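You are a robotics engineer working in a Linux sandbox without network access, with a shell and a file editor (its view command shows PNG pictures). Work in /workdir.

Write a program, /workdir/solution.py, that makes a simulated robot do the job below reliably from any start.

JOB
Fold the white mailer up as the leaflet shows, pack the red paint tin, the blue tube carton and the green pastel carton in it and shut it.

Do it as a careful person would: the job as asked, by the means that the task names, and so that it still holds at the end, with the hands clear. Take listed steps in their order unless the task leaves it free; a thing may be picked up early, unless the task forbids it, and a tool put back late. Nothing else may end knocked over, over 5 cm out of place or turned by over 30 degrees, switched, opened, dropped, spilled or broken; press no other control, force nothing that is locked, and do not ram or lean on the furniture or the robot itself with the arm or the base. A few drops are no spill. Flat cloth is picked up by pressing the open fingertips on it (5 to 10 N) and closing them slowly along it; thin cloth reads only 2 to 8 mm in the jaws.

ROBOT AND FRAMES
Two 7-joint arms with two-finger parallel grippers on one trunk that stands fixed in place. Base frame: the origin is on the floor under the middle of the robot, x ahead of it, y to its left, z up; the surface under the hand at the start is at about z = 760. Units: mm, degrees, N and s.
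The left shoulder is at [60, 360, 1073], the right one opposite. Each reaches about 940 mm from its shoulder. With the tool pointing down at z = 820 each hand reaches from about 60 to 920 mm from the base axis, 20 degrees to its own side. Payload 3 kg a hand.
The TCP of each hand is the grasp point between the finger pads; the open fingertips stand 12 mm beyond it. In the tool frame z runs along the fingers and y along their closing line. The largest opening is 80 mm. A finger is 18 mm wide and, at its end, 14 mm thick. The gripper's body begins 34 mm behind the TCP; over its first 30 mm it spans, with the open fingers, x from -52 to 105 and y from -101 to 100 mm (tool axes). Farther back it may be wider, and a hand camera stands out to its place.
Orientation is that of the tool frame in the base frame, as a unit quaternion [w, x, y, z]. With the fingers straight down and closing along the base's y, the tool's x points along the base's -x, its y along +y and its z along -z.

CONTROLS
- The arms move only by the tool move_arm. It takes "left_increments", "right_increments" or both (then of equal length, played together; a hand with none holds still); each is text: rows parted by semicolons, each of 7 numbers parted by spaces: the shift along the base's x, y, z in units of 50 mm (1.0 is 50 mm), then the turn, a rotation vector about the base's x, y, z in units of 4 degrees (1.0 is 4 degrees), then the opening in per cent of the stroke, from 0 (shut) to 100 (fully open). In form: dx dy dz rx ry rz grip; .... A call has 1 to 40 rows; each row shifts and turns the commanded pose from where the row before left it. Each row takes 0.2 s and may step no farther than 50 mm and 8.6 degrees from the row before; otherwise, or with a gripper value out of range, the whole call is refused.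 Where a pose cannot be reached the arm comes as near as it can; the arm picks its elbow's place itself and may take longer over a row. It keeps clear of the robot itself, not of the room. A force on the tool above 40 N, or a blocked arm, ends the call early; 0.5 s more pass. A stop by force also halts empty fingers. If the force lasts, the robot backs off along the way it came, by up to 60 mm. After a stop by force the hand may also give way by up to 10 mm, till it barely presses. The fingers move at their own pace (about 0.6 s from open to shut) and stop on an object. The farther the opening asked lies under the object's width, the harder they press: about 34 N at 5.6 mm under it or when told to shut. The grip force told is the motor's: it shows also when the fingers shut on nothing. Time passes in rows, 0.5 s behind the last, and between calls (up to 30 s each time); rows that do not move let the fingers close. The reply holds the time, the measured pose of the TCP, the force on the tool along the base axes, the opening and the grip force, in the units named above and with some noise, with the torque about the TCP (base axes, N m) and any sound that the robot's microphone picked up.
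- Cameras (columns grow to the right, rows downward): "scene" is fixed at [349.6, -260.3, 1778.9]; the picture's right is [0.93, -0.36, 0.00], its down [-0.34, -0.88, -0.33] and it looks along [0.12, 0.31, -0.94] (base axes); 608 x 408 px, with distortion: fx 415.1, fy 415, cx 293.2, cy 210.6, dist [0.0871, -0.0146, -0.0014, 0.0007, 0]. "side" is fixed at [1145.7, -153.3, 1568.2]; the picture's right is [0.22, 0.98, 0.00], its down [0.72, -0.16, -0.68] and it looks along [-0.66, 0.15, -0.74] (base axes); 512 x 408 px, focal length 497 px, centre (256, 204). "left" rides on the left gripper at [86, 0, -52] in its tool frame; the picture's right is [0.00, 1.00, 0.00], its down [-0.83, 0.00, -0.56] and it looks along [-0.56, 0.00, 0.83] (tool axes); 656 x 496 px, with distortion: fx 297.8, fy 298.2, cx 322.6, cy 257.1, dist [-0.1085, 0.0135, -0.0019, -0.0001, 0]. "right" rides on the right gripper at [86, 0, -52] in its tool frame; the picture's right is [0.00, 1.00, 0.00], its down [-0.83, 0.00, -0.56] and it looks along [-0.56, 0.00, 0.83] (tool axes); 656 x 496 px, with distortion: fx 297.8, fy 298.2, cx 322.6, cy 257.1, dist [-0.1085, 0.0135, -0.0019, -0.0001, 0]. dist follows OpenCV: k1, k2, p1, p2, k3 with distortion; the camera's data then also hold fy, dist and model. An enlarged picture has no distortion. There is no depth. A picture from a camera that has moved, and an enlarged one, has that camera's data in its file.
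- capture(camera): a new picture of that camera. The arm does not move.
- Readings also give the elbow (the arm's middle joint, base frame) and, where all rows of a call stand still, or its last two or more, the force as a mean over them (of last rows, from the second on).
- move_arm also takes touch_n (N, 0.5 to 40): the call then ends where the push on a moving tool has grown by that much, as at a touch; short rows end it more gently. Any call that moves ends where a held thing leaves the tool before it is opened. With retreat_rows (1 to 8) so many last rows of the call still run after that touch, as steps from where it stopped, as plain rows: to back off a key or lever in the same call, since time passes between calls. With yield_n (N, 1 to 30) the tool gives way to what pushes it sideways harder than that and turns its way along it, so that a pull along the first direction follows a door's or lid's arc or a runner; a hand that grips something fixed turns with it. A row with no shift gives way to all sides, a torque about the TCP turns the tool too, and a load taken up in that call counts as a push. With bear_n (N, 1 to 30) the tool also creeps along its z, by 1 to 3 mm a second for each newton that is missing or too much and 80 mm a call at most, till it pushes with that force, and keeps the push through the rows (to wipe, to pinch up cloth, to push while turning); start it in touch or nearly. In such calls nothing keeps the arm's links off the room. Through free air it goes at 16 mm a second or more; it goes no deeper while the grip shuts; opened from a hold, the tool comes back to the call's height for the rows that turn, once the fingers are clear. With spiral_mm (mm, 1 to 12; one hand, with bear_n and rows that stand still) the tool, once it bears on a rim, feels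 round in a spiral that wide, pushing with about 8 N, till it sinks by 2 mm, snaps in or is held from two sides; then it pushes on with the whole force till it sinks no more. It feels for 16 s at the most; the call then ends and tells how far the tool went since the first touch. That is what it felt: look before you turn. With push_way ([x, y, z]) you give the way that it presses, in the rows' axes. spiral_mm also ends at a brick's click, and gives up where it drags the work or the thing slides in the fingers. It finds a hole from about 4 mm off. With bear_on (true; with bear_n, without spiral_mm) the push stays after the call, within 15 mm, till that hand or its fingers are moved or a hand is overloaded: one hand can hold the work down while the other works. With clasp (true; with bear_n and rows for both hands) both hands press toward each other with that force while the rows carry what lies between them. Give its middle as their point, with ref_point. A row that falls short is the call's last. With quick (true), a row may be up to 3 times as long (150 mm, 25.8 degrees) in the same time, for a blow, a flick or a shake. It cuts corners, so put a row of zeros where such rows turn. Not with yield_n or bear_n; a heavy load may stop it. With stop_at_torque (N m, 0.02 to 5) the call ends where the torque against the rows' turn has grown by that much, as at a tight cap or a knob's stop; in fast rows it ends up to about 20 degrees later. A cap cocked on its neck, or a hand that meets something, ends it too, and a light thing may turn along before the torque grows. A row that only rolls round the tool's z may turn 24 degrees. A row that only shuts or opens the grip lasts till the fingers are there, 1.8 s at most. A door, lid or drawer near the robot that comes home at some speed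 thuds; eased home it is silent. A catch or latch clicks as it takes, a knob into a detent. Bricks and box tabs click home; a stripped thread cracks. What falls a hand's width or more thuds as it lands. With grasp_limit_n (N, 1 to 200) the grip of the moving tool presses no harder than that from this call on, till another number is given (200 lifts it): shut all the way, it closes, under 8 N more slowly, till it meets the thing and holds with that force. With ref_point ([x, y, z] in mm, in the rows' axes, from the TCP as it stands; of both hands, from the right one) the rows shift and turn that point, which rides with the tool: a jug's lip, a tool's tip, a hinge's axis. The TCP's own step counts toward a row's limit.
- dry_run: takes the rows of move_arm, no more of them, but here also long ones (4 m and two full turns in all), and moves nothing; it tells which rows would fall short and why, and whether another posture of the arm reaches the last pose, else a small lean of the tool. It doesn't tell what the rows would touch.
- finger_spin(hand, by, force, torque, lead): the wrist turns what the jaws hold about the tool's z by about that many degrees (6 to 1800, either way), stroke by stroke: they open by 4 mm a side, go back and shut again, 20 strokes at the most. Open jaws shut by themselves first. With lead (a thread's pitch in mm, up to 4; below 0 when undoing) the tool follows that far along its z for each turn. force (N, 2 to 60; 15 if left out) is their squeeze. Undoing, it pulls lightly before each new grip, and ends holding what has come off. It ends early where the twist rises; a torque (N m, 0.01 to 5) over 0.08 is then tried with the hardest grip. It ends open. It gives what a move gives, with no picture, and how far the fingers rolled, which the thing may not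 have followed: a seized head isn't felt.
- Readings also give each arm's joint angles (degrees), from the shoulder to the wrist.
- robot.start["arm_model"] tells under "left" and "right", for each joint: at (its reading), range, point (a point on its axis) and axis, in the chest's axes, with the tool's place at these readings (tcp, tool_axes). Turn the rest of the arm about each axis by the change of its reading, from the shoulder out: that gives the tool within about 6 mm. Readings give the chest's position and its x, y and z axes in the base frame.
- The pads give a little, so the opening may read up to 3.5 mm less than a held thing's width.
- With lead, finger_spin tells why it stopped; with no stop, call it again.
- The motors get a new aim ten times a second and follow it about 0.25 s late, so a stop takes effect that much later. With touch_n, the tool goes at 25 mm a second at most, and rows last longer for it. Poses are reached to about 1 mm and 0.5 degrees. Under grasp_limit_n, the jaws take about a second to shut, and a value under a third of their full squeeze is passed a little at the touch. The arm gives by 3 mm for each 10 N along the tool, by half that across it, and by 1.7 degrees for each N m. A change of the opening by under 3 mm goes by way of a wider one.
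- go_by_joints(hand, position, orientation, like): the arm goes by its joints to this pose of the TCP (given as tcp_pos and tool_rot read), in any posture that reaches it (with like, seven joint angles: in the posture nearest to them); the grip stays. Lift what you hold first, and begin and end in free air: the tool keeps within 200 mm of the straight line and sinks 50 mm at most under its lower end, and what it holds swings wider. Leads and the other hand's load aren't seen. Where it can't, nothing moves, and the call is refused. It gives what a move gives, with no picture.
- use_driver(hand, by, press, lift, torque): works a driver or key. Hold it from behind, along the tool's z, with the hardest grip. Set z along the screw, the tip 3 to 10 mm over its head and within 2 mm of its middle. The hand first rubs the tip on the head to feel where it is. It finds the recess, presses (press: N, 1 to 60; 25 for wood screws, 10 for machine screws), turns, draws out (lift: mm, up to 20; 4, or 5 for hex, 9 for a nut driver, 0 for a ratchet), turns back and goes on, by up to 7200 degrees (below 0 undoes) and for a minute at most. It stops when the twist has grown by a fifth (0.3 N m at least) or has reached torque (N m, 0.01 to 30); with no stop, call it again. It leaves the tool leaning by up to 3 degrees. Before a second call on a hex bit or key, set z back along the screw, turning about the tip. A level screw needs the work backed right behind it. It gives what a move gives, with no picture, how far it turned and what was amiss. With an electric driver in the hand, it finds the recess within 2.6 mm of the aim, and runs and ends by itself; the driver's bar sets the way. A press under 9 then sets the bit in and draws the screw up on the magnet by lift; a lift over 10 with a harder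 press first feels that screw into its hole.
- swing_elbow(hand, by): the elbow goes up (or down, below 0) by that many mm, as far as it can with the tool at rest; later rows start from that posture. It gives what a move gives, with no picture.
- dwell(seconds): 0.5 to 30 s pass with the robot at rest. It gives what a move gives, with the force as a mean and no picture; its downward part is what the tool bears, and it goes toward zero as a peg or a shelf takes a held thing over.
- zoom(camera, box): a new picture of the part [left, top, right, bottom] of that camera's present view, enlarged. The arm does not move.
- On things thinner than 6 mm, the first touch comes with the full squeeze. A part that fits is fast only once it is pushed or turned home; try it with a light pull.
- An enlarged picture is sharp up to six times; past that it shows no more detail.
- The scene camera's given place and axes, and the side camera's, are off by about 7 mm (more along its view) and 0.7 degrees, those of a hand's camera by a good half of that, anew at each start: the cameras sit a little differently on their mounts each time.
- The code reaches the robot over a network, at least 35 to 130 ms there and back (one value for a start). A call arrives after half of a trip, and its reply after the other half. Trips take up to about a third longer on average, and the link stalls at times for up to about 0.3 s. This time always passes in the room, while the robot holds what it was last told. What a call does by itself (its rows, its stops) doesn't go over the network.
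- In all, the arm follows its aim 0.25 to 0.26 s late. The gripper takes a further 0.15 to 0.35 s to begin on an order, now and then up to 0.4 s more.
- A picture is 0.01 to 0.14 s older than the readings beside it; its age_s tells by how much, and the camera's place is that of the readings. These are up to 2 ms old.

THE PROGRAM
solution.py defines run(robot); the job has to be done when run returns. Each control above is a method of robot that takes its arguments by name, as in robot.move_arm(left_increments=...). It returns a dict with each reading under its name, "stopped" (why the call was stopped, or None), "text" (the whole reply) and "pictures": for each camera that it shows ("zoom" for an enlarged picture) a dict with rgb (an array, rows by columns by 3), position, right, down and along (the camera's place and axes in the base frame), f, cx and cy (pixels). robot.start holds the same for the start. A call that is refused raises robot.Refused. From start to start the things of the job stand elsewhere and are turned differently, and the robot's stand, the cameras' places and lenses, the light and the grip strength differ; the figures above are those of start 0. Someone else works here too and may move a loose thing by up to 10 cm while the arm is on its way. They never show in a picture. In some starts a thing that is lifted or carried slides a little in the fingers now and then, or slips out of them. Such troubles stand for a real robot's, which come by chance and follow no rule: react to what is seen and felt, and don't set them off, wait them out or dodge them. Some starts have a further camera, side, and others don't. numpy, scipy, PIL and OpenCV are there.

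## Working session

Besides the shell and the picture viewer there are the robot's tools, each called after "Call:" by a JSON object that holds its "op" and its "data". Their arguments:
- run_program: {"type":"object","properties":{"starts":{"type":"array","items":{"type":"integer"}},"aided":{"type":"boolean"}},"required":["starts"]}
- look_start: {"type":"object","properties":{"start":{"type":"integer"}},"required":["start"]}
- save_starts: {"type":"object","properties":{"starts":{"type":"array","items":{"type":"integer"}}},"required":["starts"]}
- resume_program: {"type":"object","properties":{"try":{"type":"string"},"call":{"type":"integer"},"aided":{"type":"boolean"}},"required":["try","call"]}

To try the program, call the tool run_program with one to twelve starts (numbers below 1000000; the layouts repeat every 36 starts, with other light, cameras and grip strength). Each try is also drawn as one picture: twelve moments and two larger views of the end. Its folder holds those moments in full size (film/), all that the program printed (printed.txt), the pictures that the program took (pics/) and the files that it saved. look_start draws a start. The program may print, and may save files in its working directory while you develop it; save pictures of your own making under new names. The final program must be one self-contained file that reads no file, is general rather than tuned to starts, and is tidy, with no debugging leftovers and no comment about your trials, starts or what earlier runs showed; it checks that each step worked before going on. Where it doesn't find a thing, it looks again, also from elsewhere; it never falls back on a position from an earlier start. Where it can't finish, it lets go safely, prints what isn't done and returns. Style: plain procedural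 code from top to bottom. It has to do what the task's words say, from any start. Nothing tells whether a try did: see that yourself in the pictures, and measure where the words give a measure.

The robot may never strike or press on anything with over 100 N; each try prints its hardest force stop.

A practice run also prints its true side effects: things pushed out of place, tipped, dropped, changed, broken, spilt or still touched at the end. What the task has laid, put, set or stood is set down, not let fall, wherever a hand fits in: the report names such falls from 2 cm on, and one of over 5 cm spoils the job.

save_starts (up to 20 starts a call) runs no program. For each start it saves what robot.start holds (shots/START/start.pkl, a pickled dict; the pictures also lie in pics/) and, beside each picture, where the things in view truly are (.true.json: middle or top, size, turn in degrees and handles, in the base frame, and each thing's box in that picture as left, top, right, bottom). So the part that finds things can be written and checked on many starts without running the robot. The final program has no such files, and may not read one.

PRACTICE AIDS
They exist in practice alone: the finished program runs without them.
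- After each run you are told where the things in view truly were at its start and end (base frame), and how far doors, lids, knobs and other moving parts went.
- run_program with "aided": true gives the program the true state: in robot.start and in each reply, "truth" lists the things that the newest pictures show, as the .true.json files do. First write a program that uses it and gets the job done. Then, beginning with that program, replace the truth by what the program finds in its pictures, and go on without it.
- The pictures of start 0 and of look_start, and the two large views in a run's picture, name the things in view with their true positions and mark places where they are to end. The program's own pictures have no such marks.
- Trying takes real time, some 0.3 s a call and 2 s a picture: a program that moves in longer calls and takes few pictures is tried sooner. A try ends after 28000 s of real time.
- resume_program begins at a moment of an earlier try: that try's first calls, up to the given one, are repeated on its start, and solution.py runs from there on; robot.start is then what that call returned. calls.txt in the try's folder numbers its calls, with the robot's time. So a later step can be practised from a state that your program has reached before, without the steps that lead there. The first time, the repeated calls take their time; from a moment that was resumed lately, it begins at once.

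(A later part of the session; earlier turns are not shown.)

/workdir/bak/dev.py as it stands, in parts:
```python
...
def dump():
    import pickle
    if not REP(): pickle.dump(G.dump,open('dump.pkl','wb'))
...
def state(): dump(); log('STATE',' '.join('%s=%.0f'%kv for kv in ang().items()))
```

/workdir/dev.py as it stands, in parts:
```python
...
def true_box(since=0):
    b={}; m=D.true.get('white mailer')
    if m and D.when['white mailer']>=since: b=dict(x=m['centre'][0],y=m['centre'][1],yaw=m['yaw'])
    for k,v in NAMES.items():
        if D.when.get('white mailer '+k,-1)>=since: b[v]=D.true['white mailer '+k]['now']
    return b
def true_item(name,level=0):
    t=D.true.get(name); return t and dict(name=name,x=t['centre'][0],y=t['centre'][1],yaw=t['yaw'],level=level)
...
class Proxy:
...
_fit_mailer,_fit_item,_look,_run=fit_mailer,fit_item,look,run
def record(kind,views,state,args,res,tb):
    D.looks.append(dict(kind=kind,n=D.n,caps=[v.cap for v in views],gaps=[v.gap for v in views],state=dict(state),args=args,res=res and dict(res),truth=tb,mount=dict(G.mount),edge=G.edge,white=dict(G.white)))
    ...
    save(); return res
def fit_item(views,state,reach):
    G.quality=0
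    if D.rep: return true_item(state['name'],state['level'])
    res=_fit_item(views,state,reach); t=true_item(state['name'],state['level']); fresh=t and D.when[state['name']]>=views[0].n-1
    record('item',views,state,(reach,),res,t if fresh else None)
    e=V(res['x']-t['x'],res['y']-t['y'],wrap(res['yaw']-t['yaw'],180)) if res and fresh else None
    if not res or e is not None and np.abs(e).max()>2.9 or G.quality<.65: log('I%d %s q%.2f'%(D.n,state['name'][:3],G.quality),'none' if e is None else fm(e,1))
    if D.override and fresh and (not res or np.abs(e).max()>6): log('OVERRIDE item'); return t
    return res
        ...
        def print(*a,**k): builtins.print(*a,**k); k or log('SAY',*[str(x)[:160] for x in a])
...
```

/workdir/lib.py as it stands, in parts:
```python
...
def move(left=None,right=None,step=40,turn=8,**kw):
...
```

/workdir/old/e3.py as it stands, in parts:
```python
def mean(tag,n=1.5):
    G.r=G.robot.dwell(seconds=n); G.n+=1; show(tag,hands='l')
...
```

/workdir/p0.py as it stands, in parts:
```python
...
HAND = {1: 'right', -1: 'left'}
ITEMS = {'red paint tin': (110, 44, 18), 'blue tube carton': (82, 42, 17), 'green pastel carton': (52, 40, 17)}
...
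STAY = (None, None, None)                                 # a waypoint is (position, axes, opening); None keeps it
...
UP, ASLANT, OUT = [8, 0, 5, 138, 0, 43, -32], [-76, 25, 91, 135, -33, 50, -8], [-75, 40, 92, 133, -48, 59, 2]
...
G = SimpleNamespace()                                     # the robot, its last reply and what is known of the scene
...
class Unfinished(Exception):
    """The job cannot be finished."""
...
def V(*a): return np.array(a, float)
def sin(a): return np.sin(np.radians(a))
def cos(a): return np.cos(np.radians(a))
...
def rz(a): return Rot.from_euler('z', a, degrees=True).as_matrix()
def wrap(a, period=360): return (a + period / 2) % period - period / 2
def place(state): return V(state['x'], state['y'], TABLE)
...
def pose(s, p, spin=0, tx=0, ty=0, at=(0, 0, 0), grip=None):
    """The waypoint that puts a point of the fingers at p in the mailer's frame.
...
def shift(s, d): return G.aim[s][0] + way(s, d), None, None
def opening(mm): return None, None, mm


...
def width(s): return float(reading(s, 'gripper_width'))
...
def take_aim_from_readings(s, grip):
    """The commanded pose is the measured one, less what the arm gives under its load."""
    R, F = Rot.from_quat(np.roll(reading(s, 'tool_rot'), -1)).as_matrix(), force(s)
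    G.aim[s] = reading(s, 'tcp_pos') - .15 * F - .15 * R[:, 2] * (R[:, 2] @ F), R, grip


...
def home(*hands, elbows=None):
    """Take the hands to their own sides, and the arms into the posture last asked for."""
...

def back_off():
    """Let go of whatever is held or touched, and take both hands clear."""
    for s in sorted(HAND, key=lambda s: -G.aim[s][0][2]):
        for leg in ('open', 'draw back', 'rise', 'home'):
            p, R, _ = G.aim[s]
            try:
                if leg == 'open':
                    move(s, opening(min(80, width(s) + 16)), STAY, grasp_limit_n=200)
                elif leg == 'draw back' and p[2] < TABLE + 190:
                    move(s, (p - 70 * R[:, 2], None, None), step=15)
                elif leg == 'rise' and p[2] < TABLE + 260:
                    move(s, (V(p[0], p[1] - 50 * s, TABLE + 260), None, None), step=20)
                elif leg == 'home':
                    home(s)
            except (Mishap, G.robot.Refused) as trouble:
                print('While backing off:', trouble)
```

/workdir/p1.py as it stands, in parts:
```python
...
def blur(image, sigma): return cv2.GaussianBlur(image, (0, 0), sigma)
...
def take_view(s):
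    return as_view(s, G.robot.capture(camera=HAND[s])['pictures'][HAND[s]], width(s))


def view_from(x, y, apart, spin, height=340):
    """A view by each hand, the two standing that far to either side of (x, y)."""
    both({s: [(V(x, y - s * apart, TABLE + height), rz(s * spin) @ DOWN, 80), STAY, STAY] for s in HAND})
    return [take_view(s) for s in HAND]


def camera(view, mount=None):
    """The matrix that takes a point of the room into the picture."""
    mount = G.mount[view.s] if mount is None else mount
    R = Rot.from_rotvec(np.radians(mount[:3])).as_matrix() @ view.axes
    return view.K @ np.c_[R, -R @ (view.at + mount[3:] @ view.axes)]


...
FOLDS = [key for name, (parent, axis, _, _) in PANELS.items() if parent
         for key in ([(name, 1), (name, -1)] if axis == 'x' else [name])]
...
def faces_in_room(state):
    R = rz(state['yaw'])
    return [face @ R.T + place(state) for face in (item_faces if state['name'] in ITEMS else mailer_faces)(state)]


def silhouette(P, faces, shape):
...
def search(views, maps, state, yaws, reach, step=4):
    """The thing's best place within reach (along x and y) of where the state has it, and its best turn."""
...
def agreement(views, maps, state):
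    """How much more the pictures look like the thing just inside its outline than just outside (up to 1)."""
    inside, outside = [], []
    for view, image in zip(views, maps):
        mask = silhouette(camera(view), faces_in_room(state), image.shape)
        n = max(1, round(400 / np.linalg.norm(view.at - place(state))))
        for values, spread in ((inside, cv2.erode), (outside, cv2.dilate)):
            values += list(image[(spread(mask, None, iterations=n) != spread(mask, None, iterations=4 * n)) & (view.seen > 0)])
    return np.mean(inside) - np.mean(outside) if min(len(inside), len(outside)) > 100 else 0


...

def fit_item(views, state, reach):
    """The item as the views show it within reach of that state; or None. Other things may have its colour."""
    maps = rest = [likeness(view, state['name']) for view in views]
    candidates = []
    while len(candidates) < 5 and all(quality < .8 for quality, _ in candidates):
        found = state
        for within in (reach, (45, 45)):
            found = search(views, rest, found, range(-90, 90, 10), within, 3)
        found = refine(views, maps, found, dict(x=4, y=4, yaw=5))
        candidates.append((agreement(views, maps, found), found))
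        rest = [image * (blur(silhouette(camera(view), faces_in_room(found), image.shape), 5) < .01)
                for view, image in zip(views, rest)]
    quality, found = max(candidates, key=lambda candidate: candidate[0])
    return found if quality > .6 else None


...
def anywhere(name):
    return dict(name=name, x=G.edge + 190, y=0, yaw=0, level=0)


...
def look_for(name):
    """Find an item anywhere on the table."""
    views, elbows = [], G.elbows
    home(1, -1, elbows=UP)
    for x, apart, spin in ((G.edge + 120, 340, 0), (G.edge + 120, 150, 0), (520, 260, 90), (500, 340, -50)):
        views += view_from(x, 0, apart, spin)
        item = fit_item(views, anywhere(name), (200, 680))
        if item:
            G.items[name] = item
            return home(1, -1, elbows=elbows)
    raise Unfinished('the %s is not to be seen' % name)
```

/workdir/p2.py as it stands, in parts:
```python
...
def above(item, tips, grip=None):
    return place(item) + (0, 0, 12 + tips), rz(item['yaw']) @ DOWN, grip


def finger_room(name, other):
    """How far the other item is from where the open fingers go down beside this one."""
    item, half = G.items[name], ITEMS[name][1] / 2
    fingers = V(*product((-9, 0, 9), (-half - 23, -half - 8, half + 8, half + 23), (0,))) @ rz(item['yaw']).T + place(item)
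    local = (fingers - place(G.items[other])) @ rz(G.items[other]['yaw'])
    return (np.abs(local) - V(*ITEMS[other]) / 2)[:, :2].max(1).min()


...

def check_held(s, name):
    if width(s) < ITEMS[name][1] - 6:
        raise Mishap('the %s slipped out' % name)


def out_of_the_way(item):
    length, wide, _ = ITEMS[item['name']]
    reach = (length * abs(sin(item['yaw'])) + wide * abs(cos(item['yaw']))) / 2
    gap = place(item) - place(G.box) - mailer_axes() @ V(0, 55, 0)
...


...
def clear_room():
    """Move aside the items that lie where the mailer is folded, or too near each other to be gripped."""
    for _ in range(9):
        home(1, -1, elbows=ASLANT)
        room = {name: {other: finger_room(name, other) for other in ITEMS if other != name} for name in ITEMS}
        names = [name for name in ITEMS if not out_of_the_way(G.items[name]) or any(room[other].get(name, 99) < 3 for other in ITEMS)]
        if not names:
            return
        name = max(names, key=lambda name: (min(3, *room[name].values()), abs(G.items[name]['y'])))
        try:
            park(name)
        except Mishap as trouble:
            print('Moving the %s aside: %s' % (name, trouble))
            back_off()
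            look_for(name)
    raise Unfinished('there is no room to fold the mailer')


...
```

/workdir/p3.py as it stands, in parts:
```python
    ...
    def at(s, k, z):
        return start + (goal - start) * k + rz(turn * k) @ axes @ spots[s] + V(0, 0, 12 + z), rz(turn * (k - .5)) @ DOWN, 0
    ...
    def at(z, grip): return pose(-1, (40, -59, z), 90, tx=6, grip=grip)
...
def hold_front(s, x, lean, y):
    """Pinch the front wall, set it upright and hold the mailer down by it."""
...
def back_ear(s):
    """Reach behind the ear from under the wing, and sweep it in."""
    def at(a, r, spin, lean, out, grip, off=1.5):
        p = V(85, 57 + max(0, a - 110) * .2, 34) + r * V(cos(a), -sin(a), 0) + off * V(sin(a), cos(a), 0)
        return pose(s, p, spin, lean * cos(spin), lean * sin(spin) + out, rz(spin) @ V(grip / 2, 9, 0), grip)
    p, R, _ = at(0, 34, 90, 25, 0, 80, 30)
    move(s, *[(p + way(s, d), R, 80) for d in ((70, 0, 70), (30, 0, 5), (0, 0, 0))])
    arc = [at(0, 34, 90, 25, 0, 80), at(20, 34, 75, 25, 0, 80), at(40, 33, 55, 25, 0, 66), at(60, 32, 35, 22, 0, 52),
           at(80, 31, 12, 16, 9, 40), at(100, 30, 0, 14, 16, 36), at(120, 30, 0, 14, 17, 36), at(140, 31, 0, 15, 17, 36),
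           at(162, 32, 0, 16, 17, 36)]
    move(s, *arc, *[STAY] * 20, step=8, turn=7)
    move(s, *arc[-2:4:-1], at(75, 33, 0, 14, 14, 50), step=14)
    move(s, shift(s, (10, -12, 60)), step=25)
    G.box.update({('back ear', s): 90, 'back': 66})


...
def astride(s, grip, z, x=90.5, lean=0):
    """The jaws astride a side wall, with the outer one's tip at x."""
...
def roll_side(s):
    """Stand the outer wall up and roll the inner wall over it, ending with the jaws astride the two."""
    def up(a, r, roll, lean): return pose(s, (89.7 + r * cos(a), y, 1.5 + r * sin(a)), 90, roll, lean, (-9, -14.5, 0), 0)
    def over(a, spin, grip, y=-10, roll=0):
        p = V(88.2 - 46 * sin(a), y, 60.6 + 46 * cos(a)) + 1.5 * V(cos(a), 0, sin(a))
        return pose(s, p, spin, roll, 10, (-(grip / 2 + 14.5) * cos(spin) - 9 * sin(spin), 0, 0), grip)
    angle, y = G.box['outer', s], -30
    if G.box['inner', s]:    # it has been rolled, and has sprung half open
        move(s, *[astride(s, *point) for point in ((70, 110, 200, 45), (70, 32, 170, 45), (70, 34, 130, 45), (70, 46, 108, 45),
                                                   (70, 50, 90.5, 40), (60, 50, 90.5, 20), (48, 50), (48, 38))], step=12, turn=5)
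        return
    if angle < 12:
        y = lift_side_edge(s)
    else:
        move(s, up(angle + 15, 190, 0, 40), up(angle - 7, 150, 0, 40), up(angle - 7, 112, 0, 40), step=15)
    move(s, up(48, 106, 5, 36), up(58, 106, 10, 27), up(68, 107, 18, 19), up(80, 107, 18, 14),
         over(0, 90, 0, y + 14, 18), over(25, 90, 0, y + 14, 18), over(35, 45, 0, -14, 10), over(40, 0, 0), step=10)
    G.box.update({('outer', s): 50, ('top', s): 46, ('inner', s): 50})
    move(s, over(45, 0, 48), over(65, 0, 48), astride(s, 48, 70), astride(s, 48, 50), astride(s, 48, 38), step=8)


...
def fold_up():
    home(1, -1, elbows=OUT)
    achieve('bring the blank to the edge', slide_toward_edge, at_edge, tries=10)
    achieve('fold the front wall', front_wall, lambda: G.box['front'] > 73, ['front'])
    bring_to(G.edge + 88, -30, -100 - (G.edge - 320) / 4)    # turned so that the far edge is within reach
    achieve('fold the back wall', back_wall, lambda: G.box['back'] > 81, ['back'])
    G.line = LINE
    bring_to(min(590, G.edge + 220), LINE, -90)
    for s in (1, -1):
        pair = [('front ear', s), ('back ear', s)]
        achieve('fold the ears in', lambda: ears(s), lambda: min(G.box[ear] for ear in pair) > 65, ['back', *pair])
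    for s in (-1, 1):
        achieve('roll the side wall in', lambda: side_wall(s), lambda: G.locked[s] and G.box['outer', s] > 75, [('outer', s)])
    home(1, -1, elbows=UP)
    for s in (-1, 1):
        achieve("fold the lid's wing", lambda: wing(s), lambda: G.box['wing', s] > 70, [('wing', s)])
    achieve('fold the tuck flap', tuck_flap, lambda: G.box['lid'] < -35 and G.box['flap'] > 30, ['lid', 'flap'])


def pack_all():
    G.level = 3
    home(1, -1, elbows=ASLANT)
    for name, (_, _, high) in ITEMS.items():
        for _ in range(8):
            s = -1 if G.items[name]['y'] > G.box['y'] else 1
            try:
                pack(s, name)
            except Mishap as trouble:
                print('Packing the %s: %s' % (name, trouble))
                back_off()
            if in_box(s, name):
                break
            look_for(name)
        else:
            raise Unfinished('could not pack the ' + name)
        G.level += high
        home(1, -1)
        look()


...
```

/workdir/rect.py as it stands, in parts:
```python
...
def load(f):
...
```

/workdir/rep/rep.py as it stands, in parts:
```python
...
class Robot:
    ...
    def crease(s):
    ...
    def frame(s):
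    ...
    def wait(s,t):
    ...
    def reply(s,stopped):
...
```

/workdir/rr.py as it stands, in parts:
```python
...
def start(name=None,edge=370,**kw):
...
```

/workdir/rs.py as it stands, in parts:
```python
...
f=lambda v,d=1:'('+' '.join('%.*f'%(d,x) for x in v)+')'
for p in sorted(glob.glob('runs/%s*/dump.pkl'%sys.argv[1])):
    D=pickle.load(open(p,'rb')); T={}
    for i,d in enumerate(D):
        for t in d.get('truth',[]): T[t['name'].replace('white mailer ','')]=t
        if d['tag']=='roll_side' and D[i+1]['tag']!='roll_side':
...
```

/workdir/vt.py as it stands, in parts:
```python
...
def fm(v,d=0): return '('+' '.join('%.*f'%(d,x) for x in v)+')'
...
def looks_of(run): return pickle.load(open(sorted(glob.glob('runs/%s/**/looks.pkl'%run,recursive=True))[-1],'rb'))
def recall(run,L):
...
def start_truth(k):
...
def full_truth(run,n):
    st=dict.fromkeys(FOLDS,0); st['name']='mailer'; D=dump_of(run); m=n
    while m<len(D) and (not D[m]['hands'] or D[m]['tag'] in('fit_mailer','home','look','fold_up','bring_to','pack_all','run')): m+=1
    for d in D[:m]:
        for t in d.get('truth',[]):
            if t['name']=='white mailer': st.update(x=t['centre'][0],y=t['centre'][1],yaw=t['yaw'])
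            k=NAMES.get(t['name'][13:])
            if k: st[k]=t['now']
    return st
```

```bash
cd /workdir; cat > t12.py <<'F'
from vt import *
import vt
_l=likeness; P={}
def likeness(view,name):
    m=_l(view,name); return m*(blur(silhouette(camera(view),faces_in_room(P['t']),m.shape),3)<.02)
_a=agreement; Q=[]
def agreement(*a): q=_a(*a); Q.append(q); return q
vt.likeness=likeness; vt.agreement=agreement; R={}
for run in sys.argv[1:]:
    for L in looks_of(run):
        if L['kind']=='item' and L['truth']:
            vs=recall(run,L); P['t']=L['truth']; Q.clear(); fit_item(vs,L['state'],*L['args']); R.setdefault((L['state']['name'][:3],len(vs)>1),[]).append(max(Q))
for k,q in R.items(): print(k,len(q),fm(np.sort(q)[::-1][:8],2))
F
time python3 t12.py 038_start2 038_start4 038_start35 038_start38 038_start15
```

```text
('red', True) 6 (0.35 0.28 0.23 0.19 0.18 0.16)
('blu', True) 5 (0.21 0.19 0.19 0.12 0.12)
('gre', True) 5 (0.59 0.57 0.21 0.15 0.15)
('gre', False) 23 (0.07 0.01 0.01 0.01 0.01 0.00 0.00 0.00)
('red', False) 24 (0.46 0.42 0.40 0.38 0.38 0.37 0.37 0.36)
('blu', False) 28 (0.07 0.01 0.00 0.00 0.00 0.00 0.00 0.00)
real	1m1.263s
user	1m0.370s
sys	0m1.016s
```

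```bash
cd /workdir; cat > t12.py <<'F'
from vt import *
import vt
_l=likeness; P={}
def likeness(view,name):
    m=_l(view,name); return m*(blur(silhouette(camera(view),faces_in_room(P['t']),m.shape),3)<.02) if P['t'] else m
Q=[]
def agreement(views, maps, state):
    inside, outside = [], []
    for view, image in zip(views, maps):
        mask = silhouette(camera(view), faces_in_room(state), image.shape)
        n = max(1, round(400 / np.linalg.norm(view.at - place(state))))
        for values, spread in ((inside, cv2.erode), (outside, cv2.dilate)):
            values += list(image[(spread(mask, None, iterations=n) != spread(mask, None, iterations=4 * n)) & (view.seen > 0)])
    if min(len(inside), len(outside)) <= 100: Q.append((0,0,0,0)); return 0
    Q.append((np.mean(inside) - np.mean(outside),np.mean(inside),state['x'],state['y'])); return Q[-1][0]
vt.likeness=likeness; vt.agreement=agreement; R={}
for run in sys.argv[1:]:
    for L in looks_of(run):
        if L['kind']=='item' and L['truth']:
            vs=recall(run,L)
            for k in(0,1):
                P['t']=k and L['truth']; Q.clear(); fit_item(vs,L['state'],*L['args']); R.setdefault((L['state']['name'][:3],len(vs)>1,'false' if k else 'true'),[]).append(max(Q))
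for k,q in sorted(R.items()): print(k,len(q),*[fm(x[:2],2) for x in sorted(q,reverse=k[2]=='false')[:4]],'inside range %.2f %.2f'%(min(x[1] for x in q),max(x[1] for x in q)), fm(max(q)[2:]) if k[2]=='false' else '')
F
time python3 t12.py 038_start2 038_start4 038_start35 038_start38 038_start15
```

```text
('blu', False, 'false') 28 (0.07 0.07) (0.01 0.01) (0.00 0.00) (0.00 0.00) inside range 0.00 0.07 (806 -373)
('blu', False, 'true') 28 (0.87 0.87) (0.88 0.88) (0.89 0.89) (0.89 0.89) inside range 0.87 1.00 
('blu', True, 'false') 5 (0.21 0.21) (0.19 0.19) (0.19 0.19) (0.12 0.12) inside range 0.12 0.21 (771 -689)
('blu', True, 'true') 5 (0.93 0.93) (0.96 0.96) (0.98 0.98) (0.98 0.98) inside range 0.93 0.99 
('gre', False, 'false') 23 (0.07 0.08) (0.01 0.01) (0.01 0.01) (0.01 0.01) inside range 0.00 0.08 (729 -366)
('gre', False, 'true') 23 (0.97 0.97) (0.97 0.97) (0.97 0.97) (0.97 0.97) inside range 0.97 1.00 
('gre', True, 'false') 5 (0.59 0.84) (0.57 0.83) (0.21 0.29) (0.15 0.18) inside range 0.17 0.84 (756 696)
('gre', True, 'true') 5 (0.95 0.95) (0.97 0.99) (0.98 0.98) (0.98 0.99) inside range 0.95 0.99 
('red', False, 'false') 24 (0.46 0.49) (0.42 0.47) (0.40 0.45) (0.38 0.47) inside range 0.24 0.49 (556 392)
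('red', False, 'true') 24 (0.56 0.99) (0.57 0.99) (0.59 0.96) (0.61 0.98) inside range 0.73 0.99 
('red', True, 'false') 6 (0.35 0.38) (0.28 0.28) (0.23 0.27) (0.19 0.33) inside range 0.19 0.38 (825 586)
('red', True, 'true') 6 (0.82 0.88) (0.84 0.93) (0.86 0.89) (0.86 0.90) inside range 0.88 0.95 
real	1m10.229s
user	1m10.148s
sys	0m1.048s
```

```bash
cd /workdir; cat > st.py <<'F'
# st.py RUN keys tags : state at the end of each of these steps
import sys,glob,pickle,numpy as np
def sh(k): k=k.replace('white mailer ',''); return ''.join(w[0] for w in k.split()) if ' ' in k else k
keys=sys.argv[2].split(','); tags=sys.argv[3].split(',')
for p in sorted(glob.glob('runs/%s*/dump.pkl'%sys.argv[1])):
    D=pickle.load(open(p,'rb')); T={}; pend=None; o=[]; looked=False
    for d in D+[dict(hands=[1],tag='end',n=9999)]:
        if pend and looked and d['hands'] and d['tag'] not in('home','look','fold_up','bring_to','pack_all','run','back_off'):
            o.append('%s '%pend[:6]+'/'.join('%.0f'%T.get(k,-999) for k in keys)); pend=None
        for t in d.get('truth',[]):
            if 'now' in t: T[sh(t['name'])]=t['now']
        if d['tag'] in tags: pend=d['tag']; looked=False
        if not d['hands'] and 'truth' in d: looked=True
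    print(p.split('/')[1][9:],' | '.join(o))
F
echo bw,lbe,rbe,llw,rlw; python3 st.py 037 bw,lbe,rbe,llw,rlw back_wall,back_ear; echo llw,rlw,lid,tf;  python3 st.py 037 llw,rlw,lid,tf lock_side,wing,tuck_flap,shut
```

```text
bw,lbe,rbe,llw,rlw
13 back_w 90/-20/-20/1/0 | back_e 73/-20/39/1/17 | back_e 73/-19/93/1/17 | back_e 70/93/93/1/13
15 back_w 89/-15/-15/1/0 | back_e 69/-15/94/1/0 | back_e 68/90/94/1/0
2 back_w 71/-1/-1/0/-0 | back_w 91/-20/-20/0/-0 | back_e 73/-14/8/-0/17 | back_e 70/-15/93/-0/15 | back_e 69/93/93/-0/13
22 back_w 89/-16/-16/1/0 | back_e 73/-16/-16/-1/8 | back_e 70/-15/94/-1/8 | back_e 68/93/94/-1/7
28 back_w 88/-14/-14/1/0 | back_e 77/-13/45/-1/-1 | back_e 73/-12/93/-1/-1 | back_e 67/94/93/-1/-1
33 back_w 89/-15/-15/0/0 | back_e 72/-14/10/-1/0 | back_e 69/-11/93/-1/0 | back_e 68/93/93/-1/0
4 back_w 91/-22/-22/1/0 | back_e 84/-22/47/1/22 | back_e 74/-21/95/1/38 | back_e 70/92/95/1/29
5 back_w 91/-21/-20/1/0 | back_e 76/-20/45/1/13 | back_e 74/-20/97/1/13 | back_e 69/92/97/1/12
7 back_w 88/-13/-13/1/0 | back_e 68/-13/89/1/-0 | back_e 68/91/89/0/-0
8 back_w 88/-14/-14/1/0 | back_e 68/-13/91/1/-1 | back_e 68/94/91/0/-1
llw,rlw,lid,tf
13 lock_s 1/12/4/1 | lock_s 1/16/0/1 | wing 97/16/-1/1 | wing 97/98/-1/1 | tuck_f 97/98/-56/59 | shut 96/96/91/88
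15 lock_s 1/0/3/1 | lock_s 1/0/2/1 | wing 97/0/1/1 | wing 97/98/1/1 | tuck_f 97/98/-56/59 | shut 96/94/91/88
2 lock_s -0/12/3/1 | lock_s -0/16/1/1 | wing 97/16/-0/1 | wing 97/95/-1/1 | tuck_f 97/95/-54/58
22 lock_s -1/7/3/1 | lock_s -1/7/3/1 | wing 96/7/1/1 | wing 96/97/2/1 | tuck_f 96/97/-54/59 | shut 96/96/91/88
28 lock_s -1/-1/1/1 | lock_s -1/-1/1/1 | wing 95/-1/-1/1 | wing 95/97/-1/1 | tuck_f 95/97/-54/59 | shut 95/97/91/88
33 lock_s -1/0/3/1 | lock_s -1/0/2/1 | lock_s -1/0/3/1 | lock_s -1/0/3/1 | wing 96/0/1/1 | wing 96/98/1/1 | tuck_f 96/98/-54/59 | shut 96/98/91/88
4 lock_s 1/18/3/1 | lock_s 1/83/1/1 | wing 96/83/1/1 | wing 96/98/1/1 | tuck_f 96/98/-56/59 | shut 96/96/91/88
5 lock_s 1/10/2/1 | lock_s 1/13/1/1 | wing 97/13/-1/1 | wing 97/98/-1/1 | tuck_f 97/98/-55/59 | shut 96/96/91/88
7 lock_s 0/-0/3/1 | lock_s 0/-0/3/1 | wing 94/-0/1/1 | wing 94/96/1/1 | tuck_f 94/96/-56/59 | shut 94/96/91/88
8 lock_s -1/-1/3/1 | lock_s -1/-1/2/1 | wing 97/-1/1/1 | wing 96/82/2/1 | tuck_f 96/82/-53/58 | shut 96/89/91/88
```

```bash
cd /workdir; for s in 22 28 4 15; do n=$(python3 -c "
import pickle
D=pickle.load(open('runs/037_start$s/dump.pkl','rb'))
print([d['n'] for d in D if d['tag']=='back_ear'][0])"); echo "== $s"; python3 dv.py 037_start$s $((n-1)) $((n+4)) bw,lid,rbe,rlw,fw p | cut -c1-150; done; grep -h "^L" runs/037_start22/log.txt | cut -c1-120 | sed -n 5,10p; sed -n 1,60p rr.py; cat c4.py
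```

```text
== 22
157press: 85 3 - - 89 l(57 -53 38) F(2 -2 12) w2.8
158back_ear: 91 - -16 8 88 r(129 49 30) F(6 0 0) w79.8
159back_ear: 73 3 -16 8 89 r(39 46 37) F(1 0 0) w36.1
160back_ear: 73 3 -16 8 89 r(39 46 37) F(0 0 0) w36.1
161back_ear: 73 - -16 8 89 r(71 15 39) F(-1 1 0) w50.0
162back_ear: 73 3 -16 8 89 r(81 3 98) F(-1 0 0) w50.0
== 28
213press: 84 1 - - 89 l(57 -56 38) F(2 -2 11) w2.9
214back_ear: 84 - -14 4 89 r(133 49 29) F(11 0 2) w80.0
215back_ear: 80 0 81 -1 83 r(37 45 39) F(3 -7 5) w36.6
216back_ear: 80 0 81 -1 83 r(37 45 39) F(4 -6 5) w36.6
217back_ear: 77 - 45 -1 88 r(69 17 39) F(1 1 1) w49.6
218back_ear: 77 0 45 -1 88 r(82 3 98) F(0 1 0) w49.6
== 4
187press: 87 3 - - 90 l(57 -54 38) F(-1 0 13) w2.8
188back_ear: 89 - -22 12 89 r(132 49 29) F(7 1 1) w79.7
189back_ear: 83 2 84 22 83 r(38 42 40) F(5 -12 10) w36.4
190back_ear: 83 2 84 22 83 r(38 42 40) F(4 -11 9) w36.4
191back_ear: 84 2 47 22 89 r(71 15 38) F(0 1 -1) w50.5
192back_ear: 84 2 47 22 89 r(81 3 98) F(0 0 0) w50.5
== 15
225press: 85 2 - - 90 l(56 -54 38) F(1 -1 10) w2.8
226back_ear: - - -15 0 89 r(128 45 32) F(-1 -1 0) w79.8
227back_ear: 69 2 163 0 89 r(37 47 35) F(0 -1 0) w35.9
228back_ear: 69 2 162 0 89 r(37 47 35) F(0 0 0) w35.9
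229back_ear: 69 - 94 0 89 r(70 18 36) F(0 0 -1) w49.9
230back_ear: 69 2 94 0 89 r(81 5 97) F(1 0 -1) w49.9
L136 t262 q0.76 e(-0.9 -2.5 -0.1) bw=90/89 lbe=0/-16 rbe=0/-16
L151 t289 q0.70 e(3.8 -1.1 0.1) lbe=0/-16 rbe=0/-16
L181 t351 q0.69 e(-1.5 -1.6 0.2) bw=66/? lid=13/3 lbe=0/-16 rfe=97/91 rbe=-17/-16 rlw=0/8
L210 t413 q0.72 e(-1.3 -1.5 -0.0) bw=66/? lbe=0/-15 rfe=102/93 rbe=99/94 rlw=0/8
L238 t474 q0.76 e(-1.3 -1.5 -0.4) bw=66/? lfe=104/91 lbe=105/93 rfe=102/91
L273 t555 q0.67 e(2.1 -1.1 -1.4) low=93/90 rfe=102/91
"""stages on the replica"""
import sys,pickle,os; sys.path.insert(0,'/workdir/rep')
import rep
for _f in ['p0.py','p1.py','p2.py','p3.py','dev.py']: exec(compile(open('/workdir/'+_f).read(),_f,'exec'))
D.err=(0,0,0)
def calibrate(views): return True
def table_edge(views): return D.edge
def view_from(x, y, apart, spin, height=340):
    both({s: [(V(x, y - s * apart, TABLE + height), rz(s * spin) @ DOWN, 80), STAY, STAY] for s in HAND}); return []
def start(name=None,edge=370,**kw):
    R=rep.Robot(edge=edge,mat=1,**kw); D.edge=edge; D.R=R; D.n=0
    if name: sn,g=pickle.load(open('/workdir/rep/%s.pkl'%name,'rb')); R.restore(sn); R.ncall=0; R.start=R.reply(None); G.__dict__.update(g); G.robot=Proxy(R); G.reply=R.start
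    return R
def snap(name): pickle.dump((D.R.snap(),{k:v for k,v in G.__dict__.items() if k not in('robot','reply')}),open('/workdir/rep/%s.pkl'%name,'wb'))
def keep(): pickle.dump((D.R.film,place(G.box),mailer_axes()),open('v/film.pkl','wb'))
# lock variants on the replica with rigid tabs and weak grip
import sys,os
src=open('rep/rep.py').read()
src=src.replace('range="-.003 0" stiffness="1500" springref=".0005" damping="3" armature=".01"','range="-.00001 .00001" solreflimit=".004 1" solimplimit=".99 .999 .001" armature=".3"').replace('58.8*sg','%s*sg'%os.environ.get('TAB','59.9'))
src=src.replace("[rect(-79.3,79.3,-54,54)]+FS+mir(FS,-1)","[rect(-88.2,88.2,-54,54)]").replace("min(34,grasp_limit_n)","min(s.gmax,grasp_limit_n)").replace("elif abs(q[i[0]]-90)<6","elif 0 and abs(q[i[0]]-90)<6")
sys.path.insert(0,'/workdir/rep'); import types; rep=types.ModuleType('rep'); sys.modules['rep']=rep; exec(src,rep.__dict__)
exec(open('rr.py').read())
import mujoco
def fresh(gmax,bw=87,err=(0,0,0),mu=.45):
    R=start(edge=370,c=(590,80),yaw=-90,items=((560,520,30),(560,-430,0),(560,-520,0)),mu_t=.36,mu_c=mu); R.gmax=gmax
    for h in R.H.values(): h['lim']=gmax
    for n,a,mx in [('front wall',79,136),('back wall',bw,146)]+[(w+e,90.5,155) for w in('left','right') for e in(' front ear',' back ear')]:
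        i=R.J.index(n); R.d.qpos[R.qa[i]]=np.radians(a); R.mx[i]=mx; R.rest[i]=a
    R.crease(); mujoco.mj_forward(R.m,R.d); R.wait(.5); R.start=R.reply(None); G.__dict__.clear()
    G.__dict__.update(robot=Proxy(R),reply=R.start,aim={},clicks=0,line=80,elbows=OUT,edge=370,locked={1:0,-1:0},box=dict(dict.fromkeys(FOLDS,0),name='mailer',x=590+err[0],y=80+err[1],yaw=-90+err[2]))
    for s in HAND: take_aim_from_readings(s,80)
    return R
def st(tag=''):
    b=true_box(); print(tag,'bw%.0f fw%.0f o%.0f t%.0f i%.0f w%.1f'%(b['back'],b['front'],b['outer',-1],b['top',-1],b['inner',-1],width(-1)),'F'+fm(mailer_axes().T@force(-1)*(-1,1,1)),end=' | ',flush=True)
log=lambda *a:None
if __name__=='__main__':
    R=fresh(34); home(1,-1); hold_front(1,50,28,-55); raise_side(-1); st(); move(-1,astride(-1,36,30),STAY,step=6); st(); snap('lock')
    for g in (34,24,20,16,12):
        R=fresh(g); sn,gg=pickle.load(open('rep/lock.pkl','rb')); R.restore(sn); G.__dict__.update(gg); G.reply=R.start
        for h in R.H.values(): h['lim']=g
        s=-1; move(s, astride(s, 24, 27), STAY, astride(s, 16, 27), STAY, astride(s, 0, 27, 85.2), STAY, STAY, step=6, grasp_limit_n=200); st('\ng%d'%g)
```

```bash
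cd /workdir; python3 - <<'F'
s=open('p3.py').read()
old="""    p, R, _ = at(0, 34, 90, 25, 0, 80, 30)
"""
new="""    p, R, _ = pose(s, (119, 87, 34), 100, 8, 25, rz(100) @ V(40, 9, 0))
"""
assert old in s; s=s.replace(old,new)
old="""    move(s, over(45, 0, 48), over(65, 0, 48), astride(s, 48, 70), astride(s, 48, 50), astride(s, 48, 38), step=8)
"""
new="""    move(s, over(45, 0, 56), over(65, 0, 56), astride(s, 56, 70, 98.5), astride(s, 56, 48, 98.5), astride(s, 48, 38), step=8)
"""
assert old in s; s=s.replace(old,new)
open('p3.py','w').write(s)
F
cat > c7.py <<'F'
import sys; sys.path.insert(0,'/workdir/rep'); exec(open('rr.py').read()); import mujoco
def fresh(bw,ear,err):
    R=start(edge=370,c=(590,80),yaw=-90,items=((560,520,30),(560,-430,0),(560,-520,0)),mu_t=.36,mu_c=.45)
    for n,a,mx in [('front wall',79,136),('back wall',bw,150)]+[(w+' back ear',ear,0) for w in('left','right')]:
        i=R.J.index(n); R.d.qpos[R.qa[i]]=np.radians(a); R.mx[i]=mx; R.rest[i]=a
    R.crease(); mujoco.mj_forward(R.m,R.d); R.wait(.5); R.start=R.reply(None); G.__dict__.clear()
    G.__dict__.update(robot=Proxy(R),reply=R.start,aim={},clicks=0,line=80,elbows=OUT,edge=370,locked={1:0,-1:0},box=dict(dict.fromkeys(FOLDS,0),name='mailer',x=590+err[0],y=80+err[1],yaw=-90+err[2]))
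    for s in HAND: take_aim_from_readings(s,80)
    return R
def st(tag=''):
    b=true_box(); print(tag,'bw%.0f lid%.0f rbe%.0f rlw%.0f'%(b['back'],b['lid'],b['back ear',1],b['wing',1]),flush=True)
if len(sys.argv)>1: exec(open('p3.py').read().replace("pose(s, (119, 87, 34), 100, 8, 25, rz(100) @ V(40, 9, 0))",sys.argv[1]))
for bw,ear,err in ((92,-22,(0,0,0)),(92,-22,(3,3,0)),(72,-22,(-3,3,0)),(88,-15,(3,-3,0))):
    R=fresh(bw,ear,err); home(1,-1); hold_front(-1,57,28,-59); st('%s %s %s'%(bw,ear,err)); back_ear(1); st('  ->')
F
(timeout 280 python3 c7.py "at(0, 34, 90, 25, 0, 80, 30)" > v/a.txt 2>&1 &); timeout 280 python3 c7.py > v/b.txt 2>&1; sleep 5; grep -v "^#.*\(hold_front\|press\|home\)" v/a.txt | cut -c1-150; echo NEW;  grep -v "^#.*\(hold_front\|press\|home\)" v/b.txt | cut -c1-150
```

```text
92 -22 (0, 0, 0) bw92 lid0 rbe-22 rlw0
#7 back_ear r:block>rlw:17 l:body>llw:1 
#8 back_ear r:block>rlw:6 r:finP>rfe:14 w:near>w6-hb:14 r:block>lid:2 w:near>hb-hb:19 
#9 back_ear r:block>lid:1 w:near>hb-hb:19 
#10 back_ear r:block>lid:1 w:near>hb-hb:18 w:near>w6-hb:15 r:block>rlw:2 
#11 back_ear w:near>blk-hb:4 
  -> bw89 lid-0 rbe-22 rlw24
92 -22 (3, 3, 0) bw92 lid-0 rbe-22 rlw-0
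#7 back_ear r:block>rlw:31 
#8 back_ear STOP force r:block>rlw:7 r:padN>rbe:37 r:finP>rfe:13 r:finP>fw:25 w:near>w6-hb:10 w:near>blk-hb:9 
Traceback (most recent call last):
  File "/workdir/c7.py", line 14, in <module>
    R=fresh(bw,ear,err); home(1,-1); hold_front(-1,57,28,-59); st('%s %s %s'%(bw,ear,err)); back_ear(1); st('  ->')
                                                                                            ~~~~~~~~^^^
  File "<string>", line 173, in back_ear
  File "p0.py", line 139, in move
    return both({s: waypoints}, **options)
  File "p0.py", line 134, in both
    raise Mishap(stopped)
Mishap: force
NEW
92 -22 (0, 0, 0) bw92 lid0 rbe-22 rlw0
#7 back_ear r:block>rlw:0 
#8 back_ear l:body>llw:0 r:finP>rfe:6 w:near>w6-hb:14 r:block>rlw:1 r:block>lid:1 w:near>hb-hb:19 
#9 back_ear r:block>lid:0 w:near>hb-hb:19 
#10 back_ear r:block>lid:1 w:near>hb-hb:17 w:near>w6-hb:14 
#11 back_ear w:near>blk-hb:4 
  -> bw90 lid-0 rbe103 rlw-0
92 -22 (3, 3, 0) bw92 lid-0 rbe-22 rlw-0
#8 back_ear r:block>rlw:1 l:body>llw:1 r:finP>rfe:5 w:near>w6-hb:14 r:block>lid:1 w:near>hb-hb:19 
#9 back_ear r:block>lid:0 w:near>hb-hb:19 
#10 back_ear r:block>lid:1 w:near>hb-hb:17 w:near>w6-hb:14 
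#11 back_ear w:near>blk-hb:4 
  -> bw90 lid-0 rbe104 rlw-0
72 -22 (-3, 3, 0) bw73 lid-0 rbe-19 rlw-0
#8 back_ear r:finP>rfe:5 w:near>w6-hb:14 r:block>rlw:0 w:near>hb-hb:19 
#9 back_ear w:near>hb-hb:19 
#10 back_ear w:near>hb-hb:18 w:near>w6-hb:15 
#11 back_ear w:near>blk-hb:4 
  -> bw73 lid-0 rbe103 rlw-0
88 -15 (3, -3, 0) bw87 lid0 rbe-15 rlw-0
#8 back_ear l:body>llw:0 r:finP>rfe:9 w:near>w6-hb:14 w:near>hb-hb:19 
#9 back_ear w:near>hb-hb:19 
#10 back_ear w:near>hb-hb:17 w:near>w6-hb:14 
#11 back_ear w:near>blk-hb:5 
  -> bw85 lid-0 rbe99 rlw0
```

```bash
cd /workdir; grep -ho " [lr]lw=[0-9]*/[0-9?]*" runs/03[67]*/log.txt | grep -v "=0/" | tr '\n' ' '; echo; for s in 8 7 4; do n=$(python3 -c "
import pickle
D=pickle.load(open('runs/037_start$s/dump.pkl','rb'))
a=[d['n'] for d in D if d['tag']=='wing']; print(a[0],a[2],a[-3],a[-1])"); set -- $n; echo "== $s";  python3 dv.py 037_start$s $1 $2 bw,lid,llw,rlw,wm p | cut -c1-150; python3 dv.py 037_start$s $3 $4 bw,lid,llw,rlw,wm p | cut -c1-150; done
```

```text
 llw=88/89  rlw=94/94  llw=93/93  llw=93/93  llw=93/93  llw=93/93  llw=93/94  rlw=91/94  llw=94/93  rlw=93/94  llw=95/91  rlw=90/91  llw=93/95  rlw=96/94  llw=99/97  rlw=99/98  llw=99/97  rlw=98/98  llw=97/97  rlw=96/95  llw=102/96  rlw=98/97  llw=94/95  rlw=94/97  llw=96/96  rlw=96/98  llw=100/96  rlw=100/98  llw=103/97  rlw=99/98  llw=96/94  rlw=97/96  llw=99/97  rlw=84/82 
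== 8
324wing: 87 - -1 - (-1 1 2)0/0 l(114 100 97) F(-1 0 -1) w37.7
325wing: - -1 163 - (-1 1 3)-1/1 l(48 48 108) F(0 0 0) w13.5
326wing: - -1 163 - (-1 1 3)-1/1 l(48 48 108) F(1 0 1) w13.5
347wing: 91 0 - 140 (-21 1 2)1/1 r(48 47 108) F(0 1 1) w13.0
348wing: 91 0 - 140 (-20 1 2)1/1 r(48 47 108) F(1 1 1) w12.9
349wing: 91 - - - (-20 1 2)1/1 r(219 24 161) F(0 0 0) w38.0
== 7
287wing: 86 - 0 - (0 1 1)-0/0 l(111 101 97) F(0 0 0) w38.3
288wing: - -1 163 - (0 1 2)-0/0 l(49 48 107) F(0 -1 -1) w12.6
289wing: - -1 162 - (0 1 2)-0/0 l(49 49 107) F(0 0 0) w12.7
310wing: - -1 - 163 (-1 1 1)0/0 r(47 49 108) F(0 -2 1) w13.2
311wing: - -1 - 163 (-1 1 1)0/0 r(47 49 107) F(1 -1 0) w13.2
312wing: 91 - - - (-1 0 2)0/0 r(219 26 159) F(0 0 0) w38.4
== 4
357wing: 84 - 1 - (1 1 1)-1/0 l(114 100 96) F(0 1 0) w38.0
358wing: 91 -1 162 - (1 1 3)-1/1 l(47 47 107) F(1 0 0) w13.5
359wing: 91 -1 163 - (1 1 3)-1/1 l(47 47 107) F(0 -1 0) w13.1
380wing: 91 1 - 164 (1 1 2)0/0 r(46 48 108) F(1 0 0) w12.9
381wing: 91 1 - 164 (1 2 2)0/0 r(46 48 108) F(1 -1 0) w12.9
382wing: 91 - 96 - (1 2 2)0/0 r(218 25 160) F(0 -1 1) w38.3
```

```bash
cd /workdir; grep "^L" runs/037_start8/log.txt | tail -9 | cut -c1-140; python3 dv.py 037_start8 326 347 wm,llw,rlw | cut -c1-900; echo; grep -h "^L" runs/037*/log.txt | python3 -c "
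import sys,re,numpy as np
E=[];Q=[]
for l in sys.stdin:
    m=re.search(r'q(\S+) e\((\S+) (\S+) (\S+)\)',l)
    if m: E.append([float(m[i]) for i in(2,3,4)]);Q.append(float(m[1]))
E=np.array(E);print(len(E),E.mean(0),E.std(0),np.abs(E).max(0),np.sort(Q)[:8])"
```

```text
L279 t570 q0.69 e(2.2 -0.2 -0.7) low=93/90 rfe=105/91 rbe=99/91
L314 t639 q0.66 e(2.6 -0.2 0.6) row=92/90
L341 t700 q0.72 e(1.8 -0.2 0.4) llw=99/97
L361 t750 q0.68 e(-0.8 -1.2 -0.3) rlw=84/82
L382 t798 q0.78 e(3.0 -1.2 0.2) lid=-56/-53 tf=58/58
L411 t844 q0.70 e(2.7 -1.7 0.4) 
L439 t884 q0.71 e(2.7 -1.6 0.4) 
L467 t923 q0.71 e(2.7 -1.6 0.2) 
L502 t993 q0.74 e(2.2 -0.3 -0.0) lid=117/91
326wing: (-1 1 3)-1/1 163 - | 327wing: (-1 1 3)-1/1 - - | 328home: (-1 1 3)0/1 - - | 329home: (-1 1 3)0/1 - - | 330let_go: (0 0 1)-1/0 97 -1 | 331home: (0 0 1)-1/0 97 -1 | 332home: (0 0 1)-1/0 97 -1 | 333fold_up: (0 0 1)-1/0 97 -1 | 334fold_up: (0 0 1)-1/0 97 -1 | 335fold_up: (0 0 1)-1/0 97 -1 | 336fold_up: (0 0 1)-1/0 97 -1 | 337fold_up: (0 0 1)-1/0 97 -1 | 338fold_up: (0 0 1)-1/0 97 -1 | 339fold_up: (0 0 1)-1/0 97 -1 | 340fold_up: (0 0 1)-1/0 97 -1 | 341fold_up: (0 0 1)-1/0 97 -1 | 342home: (0 -2 1)-0/0 97 -1 | 343hold_front: (0 -1 2)-0/0 - - | 344press: (0 0 2)-0/0 - - | 345press: (0 0 2)-0/0 - - | 346wing: (0 0 2)-0/0 - -1 | 347wing: (-21 1 2)1/1 - 140 | 

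198 [1.0489899  0.01666667 0.01515152] [1.45577012 1.20632801 0.42790626] [7.4 3.  1.6] [0.6  0.61 0.62 0.62 0.62 0.62 0.62 0.62]
```

```bash
cd /workdir; mkdir -p bak/037; cp p?.py bak/037/; python3 - <<'F'
def sub(f,old,new):
    s=open(f).read(); assert s.count(old)==1,(f,old); open(f,'w').write(s.replace(old,new))
sub('p1.py','''def agreement(views, maps, state):
    """How much more the pictures look like the thing just inside its outline than just outside (up to 1)."""''','''def agreement(views, maps, state, weight=1):
    """How much the pictures look like the thing just inside its outline (up to 1), less how much they do just outside."""''')
sub('p1.py','''return np.mean(inside) - np.mean(outside) if''','''return np.mean(inside) - weight * np.mean(outside) if''')
sub('p1.py','''def fit_item(views, state, reach):''','''def fit_item(views, state, reach, least=.6):''')
sub('p1.py','''all(quality < .8 for quality, _ in candidates)''','''all(quality < .85 for quality, _ in candidates)''')
sub('p1.py','''candidates.append((agreement(views, maps, found), found))''','''candidates.append((agreement(views, maps, found, .5), found))''')
sub('p1.py','''return found if quality > .6 else None''','''return found if quality > least else None''')
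sub('p1.py','''    for x, apart, spin in ((G.edge + 120, 340, 0), (G.edge + 120, 150, 0), (520, 260, 90), (500, 340, -50)):
        views += view_from(x, 0, apart, spin)
        item = fit_item(views, anywhere(name), (200, 680))''','''    for x, apart, spin, least in ((G.edge + 120, 340, 0, .8), (G.edge + 120, 150, 0, .8), (520, 260, 90, .8), (500, 340, -50, .6)):
        views += view_from(x, 0, apart, spin)
        item = fit_item(views, anywhere(name), (200, 680), least)''')
sub('p3.py',"G.box['wing', s] > 70","G.box['wing', s] > 87")
s=open('p2.py').read()
a=s.index('def finger_room'); b=s.index('def check_held')
s=s[:a]+'''def clearance(item, xs, ys):
    """How far the nearest other item is from a grid of points, given in this item's frame."""
    points = V(*product(xs, ys, (0,))) @ rz(item['yaw']).T + place(item)
    return min(((np.abs((points - place(other)) @ rz(other['yaw'])) - V(*ITEMS[name]) / 2)[:, :2].max(1).min()
                for name, other in G.items.items() if name != item['name']), default=99)


def finger_room(item):
    half = ITEMS[item['name']][1] / 2
    return clearance(item, (-9, 0, 9), (-half - 23, -half - 8, half + 8, half + 23))


def sight(s, name, tips, spin):
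    """Go over the item and look at it and its neighbours. Tells how far it lies from where the hand has gone, or None."""
    item = G.items[name]
    item['yaw'] = wrap(item['yaw'] - s * spin, 180) + s * spin
    move(s, above(item, tips, 80), STAY)
    views = [take_view(s)]
    for other in list(G.items.values()):
        if other is not item and tips > 100 and np.linalg.norm(place(other) - place(item)) < 200:
            G.items[other['name']] = fit_item(views, other, (130, 130), .85) or other
    found = fit_item(views, item, (130, 130))
    if found:
        found['yaw'] = wrap(found['yaw'] - item['yaw'], 180) + item['yaw']
        G.items[name] = found
    return found and np.linalg.norm(place(found) - place(item))


def push_free(s, name):
    """Push the item along its length to where the fingers have room beside it."""
    item, half = G.items[name], ITEMS[name][0] / 2
    def moved(d): return dict(item, x=item['x'] + d * cos(item['yaw']), y=item['y'] + d * sin(item['yaw']))
    def merit(d):
        behind = clearance(item, -np.sign(d) * (half + V(5, 23)), (-19, 0, 19))
        ahead = clearance(item, np.sign(d) * half + np.linspace(0, d, 6), (-20, 0, 20))
        return (min(2, behind), 60 < moved(d)['x'] - G.edge < 270, min(0, ahead) + min(12, finger_room(moved(d))),
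                np.linalg.norm(place(moved(d)) - place(G.box)) - 1.5 * abs(d))
    d = max((d for d in range(-120, 121, 10) if abs(d) > 20), key=merit)
    start = -np.sign(d) * (half + 14)
    move(s, above(moved(start), 90, 8), above(moved(start), 28))
    if not move(s, above(moved(start), 6), step=5, touch_n=4):
        move(s, above(moved(start + d + 5 * np.sign(d)), 6), step=6, touch_n=10)
        G.items[name] = moved(d)
    move(s, (G.aim[s][0] + place(moved(-4 * np.sign(d))) - place(item), None, None), shift(s, (0, 0, 120)))


def pick(s, name, tips, spin):
    """Grip the item across its middle and lift it a little."""
    missed = 0
    for _ in range(9):
        off = sight(s, name, 150, spin)
        if off is None:
            look_for(name)
        elif off < 25 and (missed > 1 or finger_room(G.items[name]) < 2):
            push_free(s, name)
            missed = 0
        elif off < 25:
            off = sight(s, name, 60, spin)
            if off is None or off > 6:
                move(s, shift(s, (0, 0, 90)))
                continue
            item, wide = G.items[name], ITEMS[name][1]
            move(s, above(item, 28, wide + 16))
            if not move(s, above(item, tips), step=5, touch_n=4):
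                move(s, opening(0), STAY, STAY)
                if wide - 5 < width(s) < wide + 2:
                    return move(s, above(item, 30), step=15, carrying=True)
            move(s, opening(wide + 24), STAY, shift(s, (0, 0, 120)))
            missed += 1
    raise Unfinished('the %s cannot be picked up' % name)


'''+s[b:]
open('p2.py','w').write(s)
sub('p2.py','''    """Move aside the items that lie where the mailer is folded, or too near each other to be gripped."""''','''    """Move aside the items that lie where the mailer is folded."""''')
sub('p2.py','''        room = {name: {other: finger_room(name, other) for other in ITEMS if other != name} for name in ITEMS}
        names = [name for name in ITEMS if not out_of_the_way(G.items[name]) or any(room[other].get(name, 99) < 3 for other in ITEMS)]
''','''        names = [name for name in ITEMS if not out_of_the_way(G.items[name])]
''')
sub('p2.py',"(min(3, *room[name].values()), abs(G.items[name]['y']))","(min(3, finger_room(G.items[name])), abs(G.items[name]['y']))")
sub('p3.py',"""        G.level += high
""","""        G.level += high
        del G.items[name]
""")
sub('dev.py',"def fit_item(views,state,reach):","def fit_item(views,state,reach,least=.6):")
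sub('dev.py',"res=_fit_item(views,state,reach);","res=_fit_item(views,state,reach,least);")
sub('dev.py',"record('item',views,state,(reach,)","record('item',views,state,(reach,least)")
sub('dev.py',"if not res or e is not None and np.abs(e).max()>2.9 or G.quality<.65:","if not res and least<.85 or e is not None and np.abs(e).max()>3.9 or res and G.quality<.7:")
F
cat > t13.py <<'F'
from vt import *
for k in range(36):
    T=start_truth(k); G.items={n:dict(name=n,x=T[n]['centre'][0],y=T[n]['centre'][1],yaw=T[n]['yaw']) for n in ITEMS if n in T and 'yaw' in T[n]}
    r={n[:3]:round(finger_room(i)) for n,i in G.items.items()}
    if min(r.values())<6 or len(r)<3: print(k,r,end=' | ')
F
python3 t13.py
```

```text
(no output)
```

```bash
cd /workdir; cat > c8.py <<'F'
import sys; sys.path.insert(0,'/workdir/rep'); exec(open('rr.py').read())
def look_for(name): G.items[name]=true_item(name)
for items,name in ((((560,520,30),(531,-385,106),(596,-348,75)),'blue tube carton'),(((520,-420,0),(520,-468,0),(560,420,0)),'red paint tin'),(((520,-420,0),(520,468,0),(520,-466,10)),'green pastel carton')):
    R=start(edge=370,c=(590,80),yaw=-90,items=items); G.__dict__.clear()
    G.__dict__.update(robot=Proxy(R),reply=R.start,aim={},clicks=0,line=80,elbows=ASLANT,edge=370,box=dict(dict.fromkeys(FOLDS,0),name='mailer',x=590,y=80,yaw=-90))
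    for s in HAND: take_aim_from_readings(s,80)
    home(1,-1); G.items={n:true_item(n) for n in ITEMS}; print([round(finger_room(i)) for i in G.items.values()])
    pick(1,name,7,75); print(width(1),[fm([t['x'],t['y'],t['yaw']]) for t in map(true_item,ITEMS)],flush=True)
F
timeout 500 python3 c8.py 2>&1 | cut -c1-200 | tail -30
```

```text
[765, 0, 10]
#13 pick r:padfP>btc:34 r:padfN>btc:34 
#14 pick r:padfP>btc:34 r:padfN>btc:34 
41.915360789804154 ['(560 520 30)', '(539 -414 106)', '(596 -348 75)']
[-18, -18, 775]
#13 pick r:padfP>rpt:34 r:padfN>rpt:34 
#14 pick r:padfP>rpt:34 r:padfN>rpt:34 
43.958925146505266 ['(450 -420 -0)', '(520 -468 -0)', '(560 420 0)']
[-19, 822, -20]
#13 pick r:padfP>gpc:34 r:padfN>gpc:34 
#14 pick r:padfP>gpc:34 r:padfN>gpc:34 
39.87056814982034 ['(520 -418 2)', '(520 468 0)', '(610 -456 10)']
```

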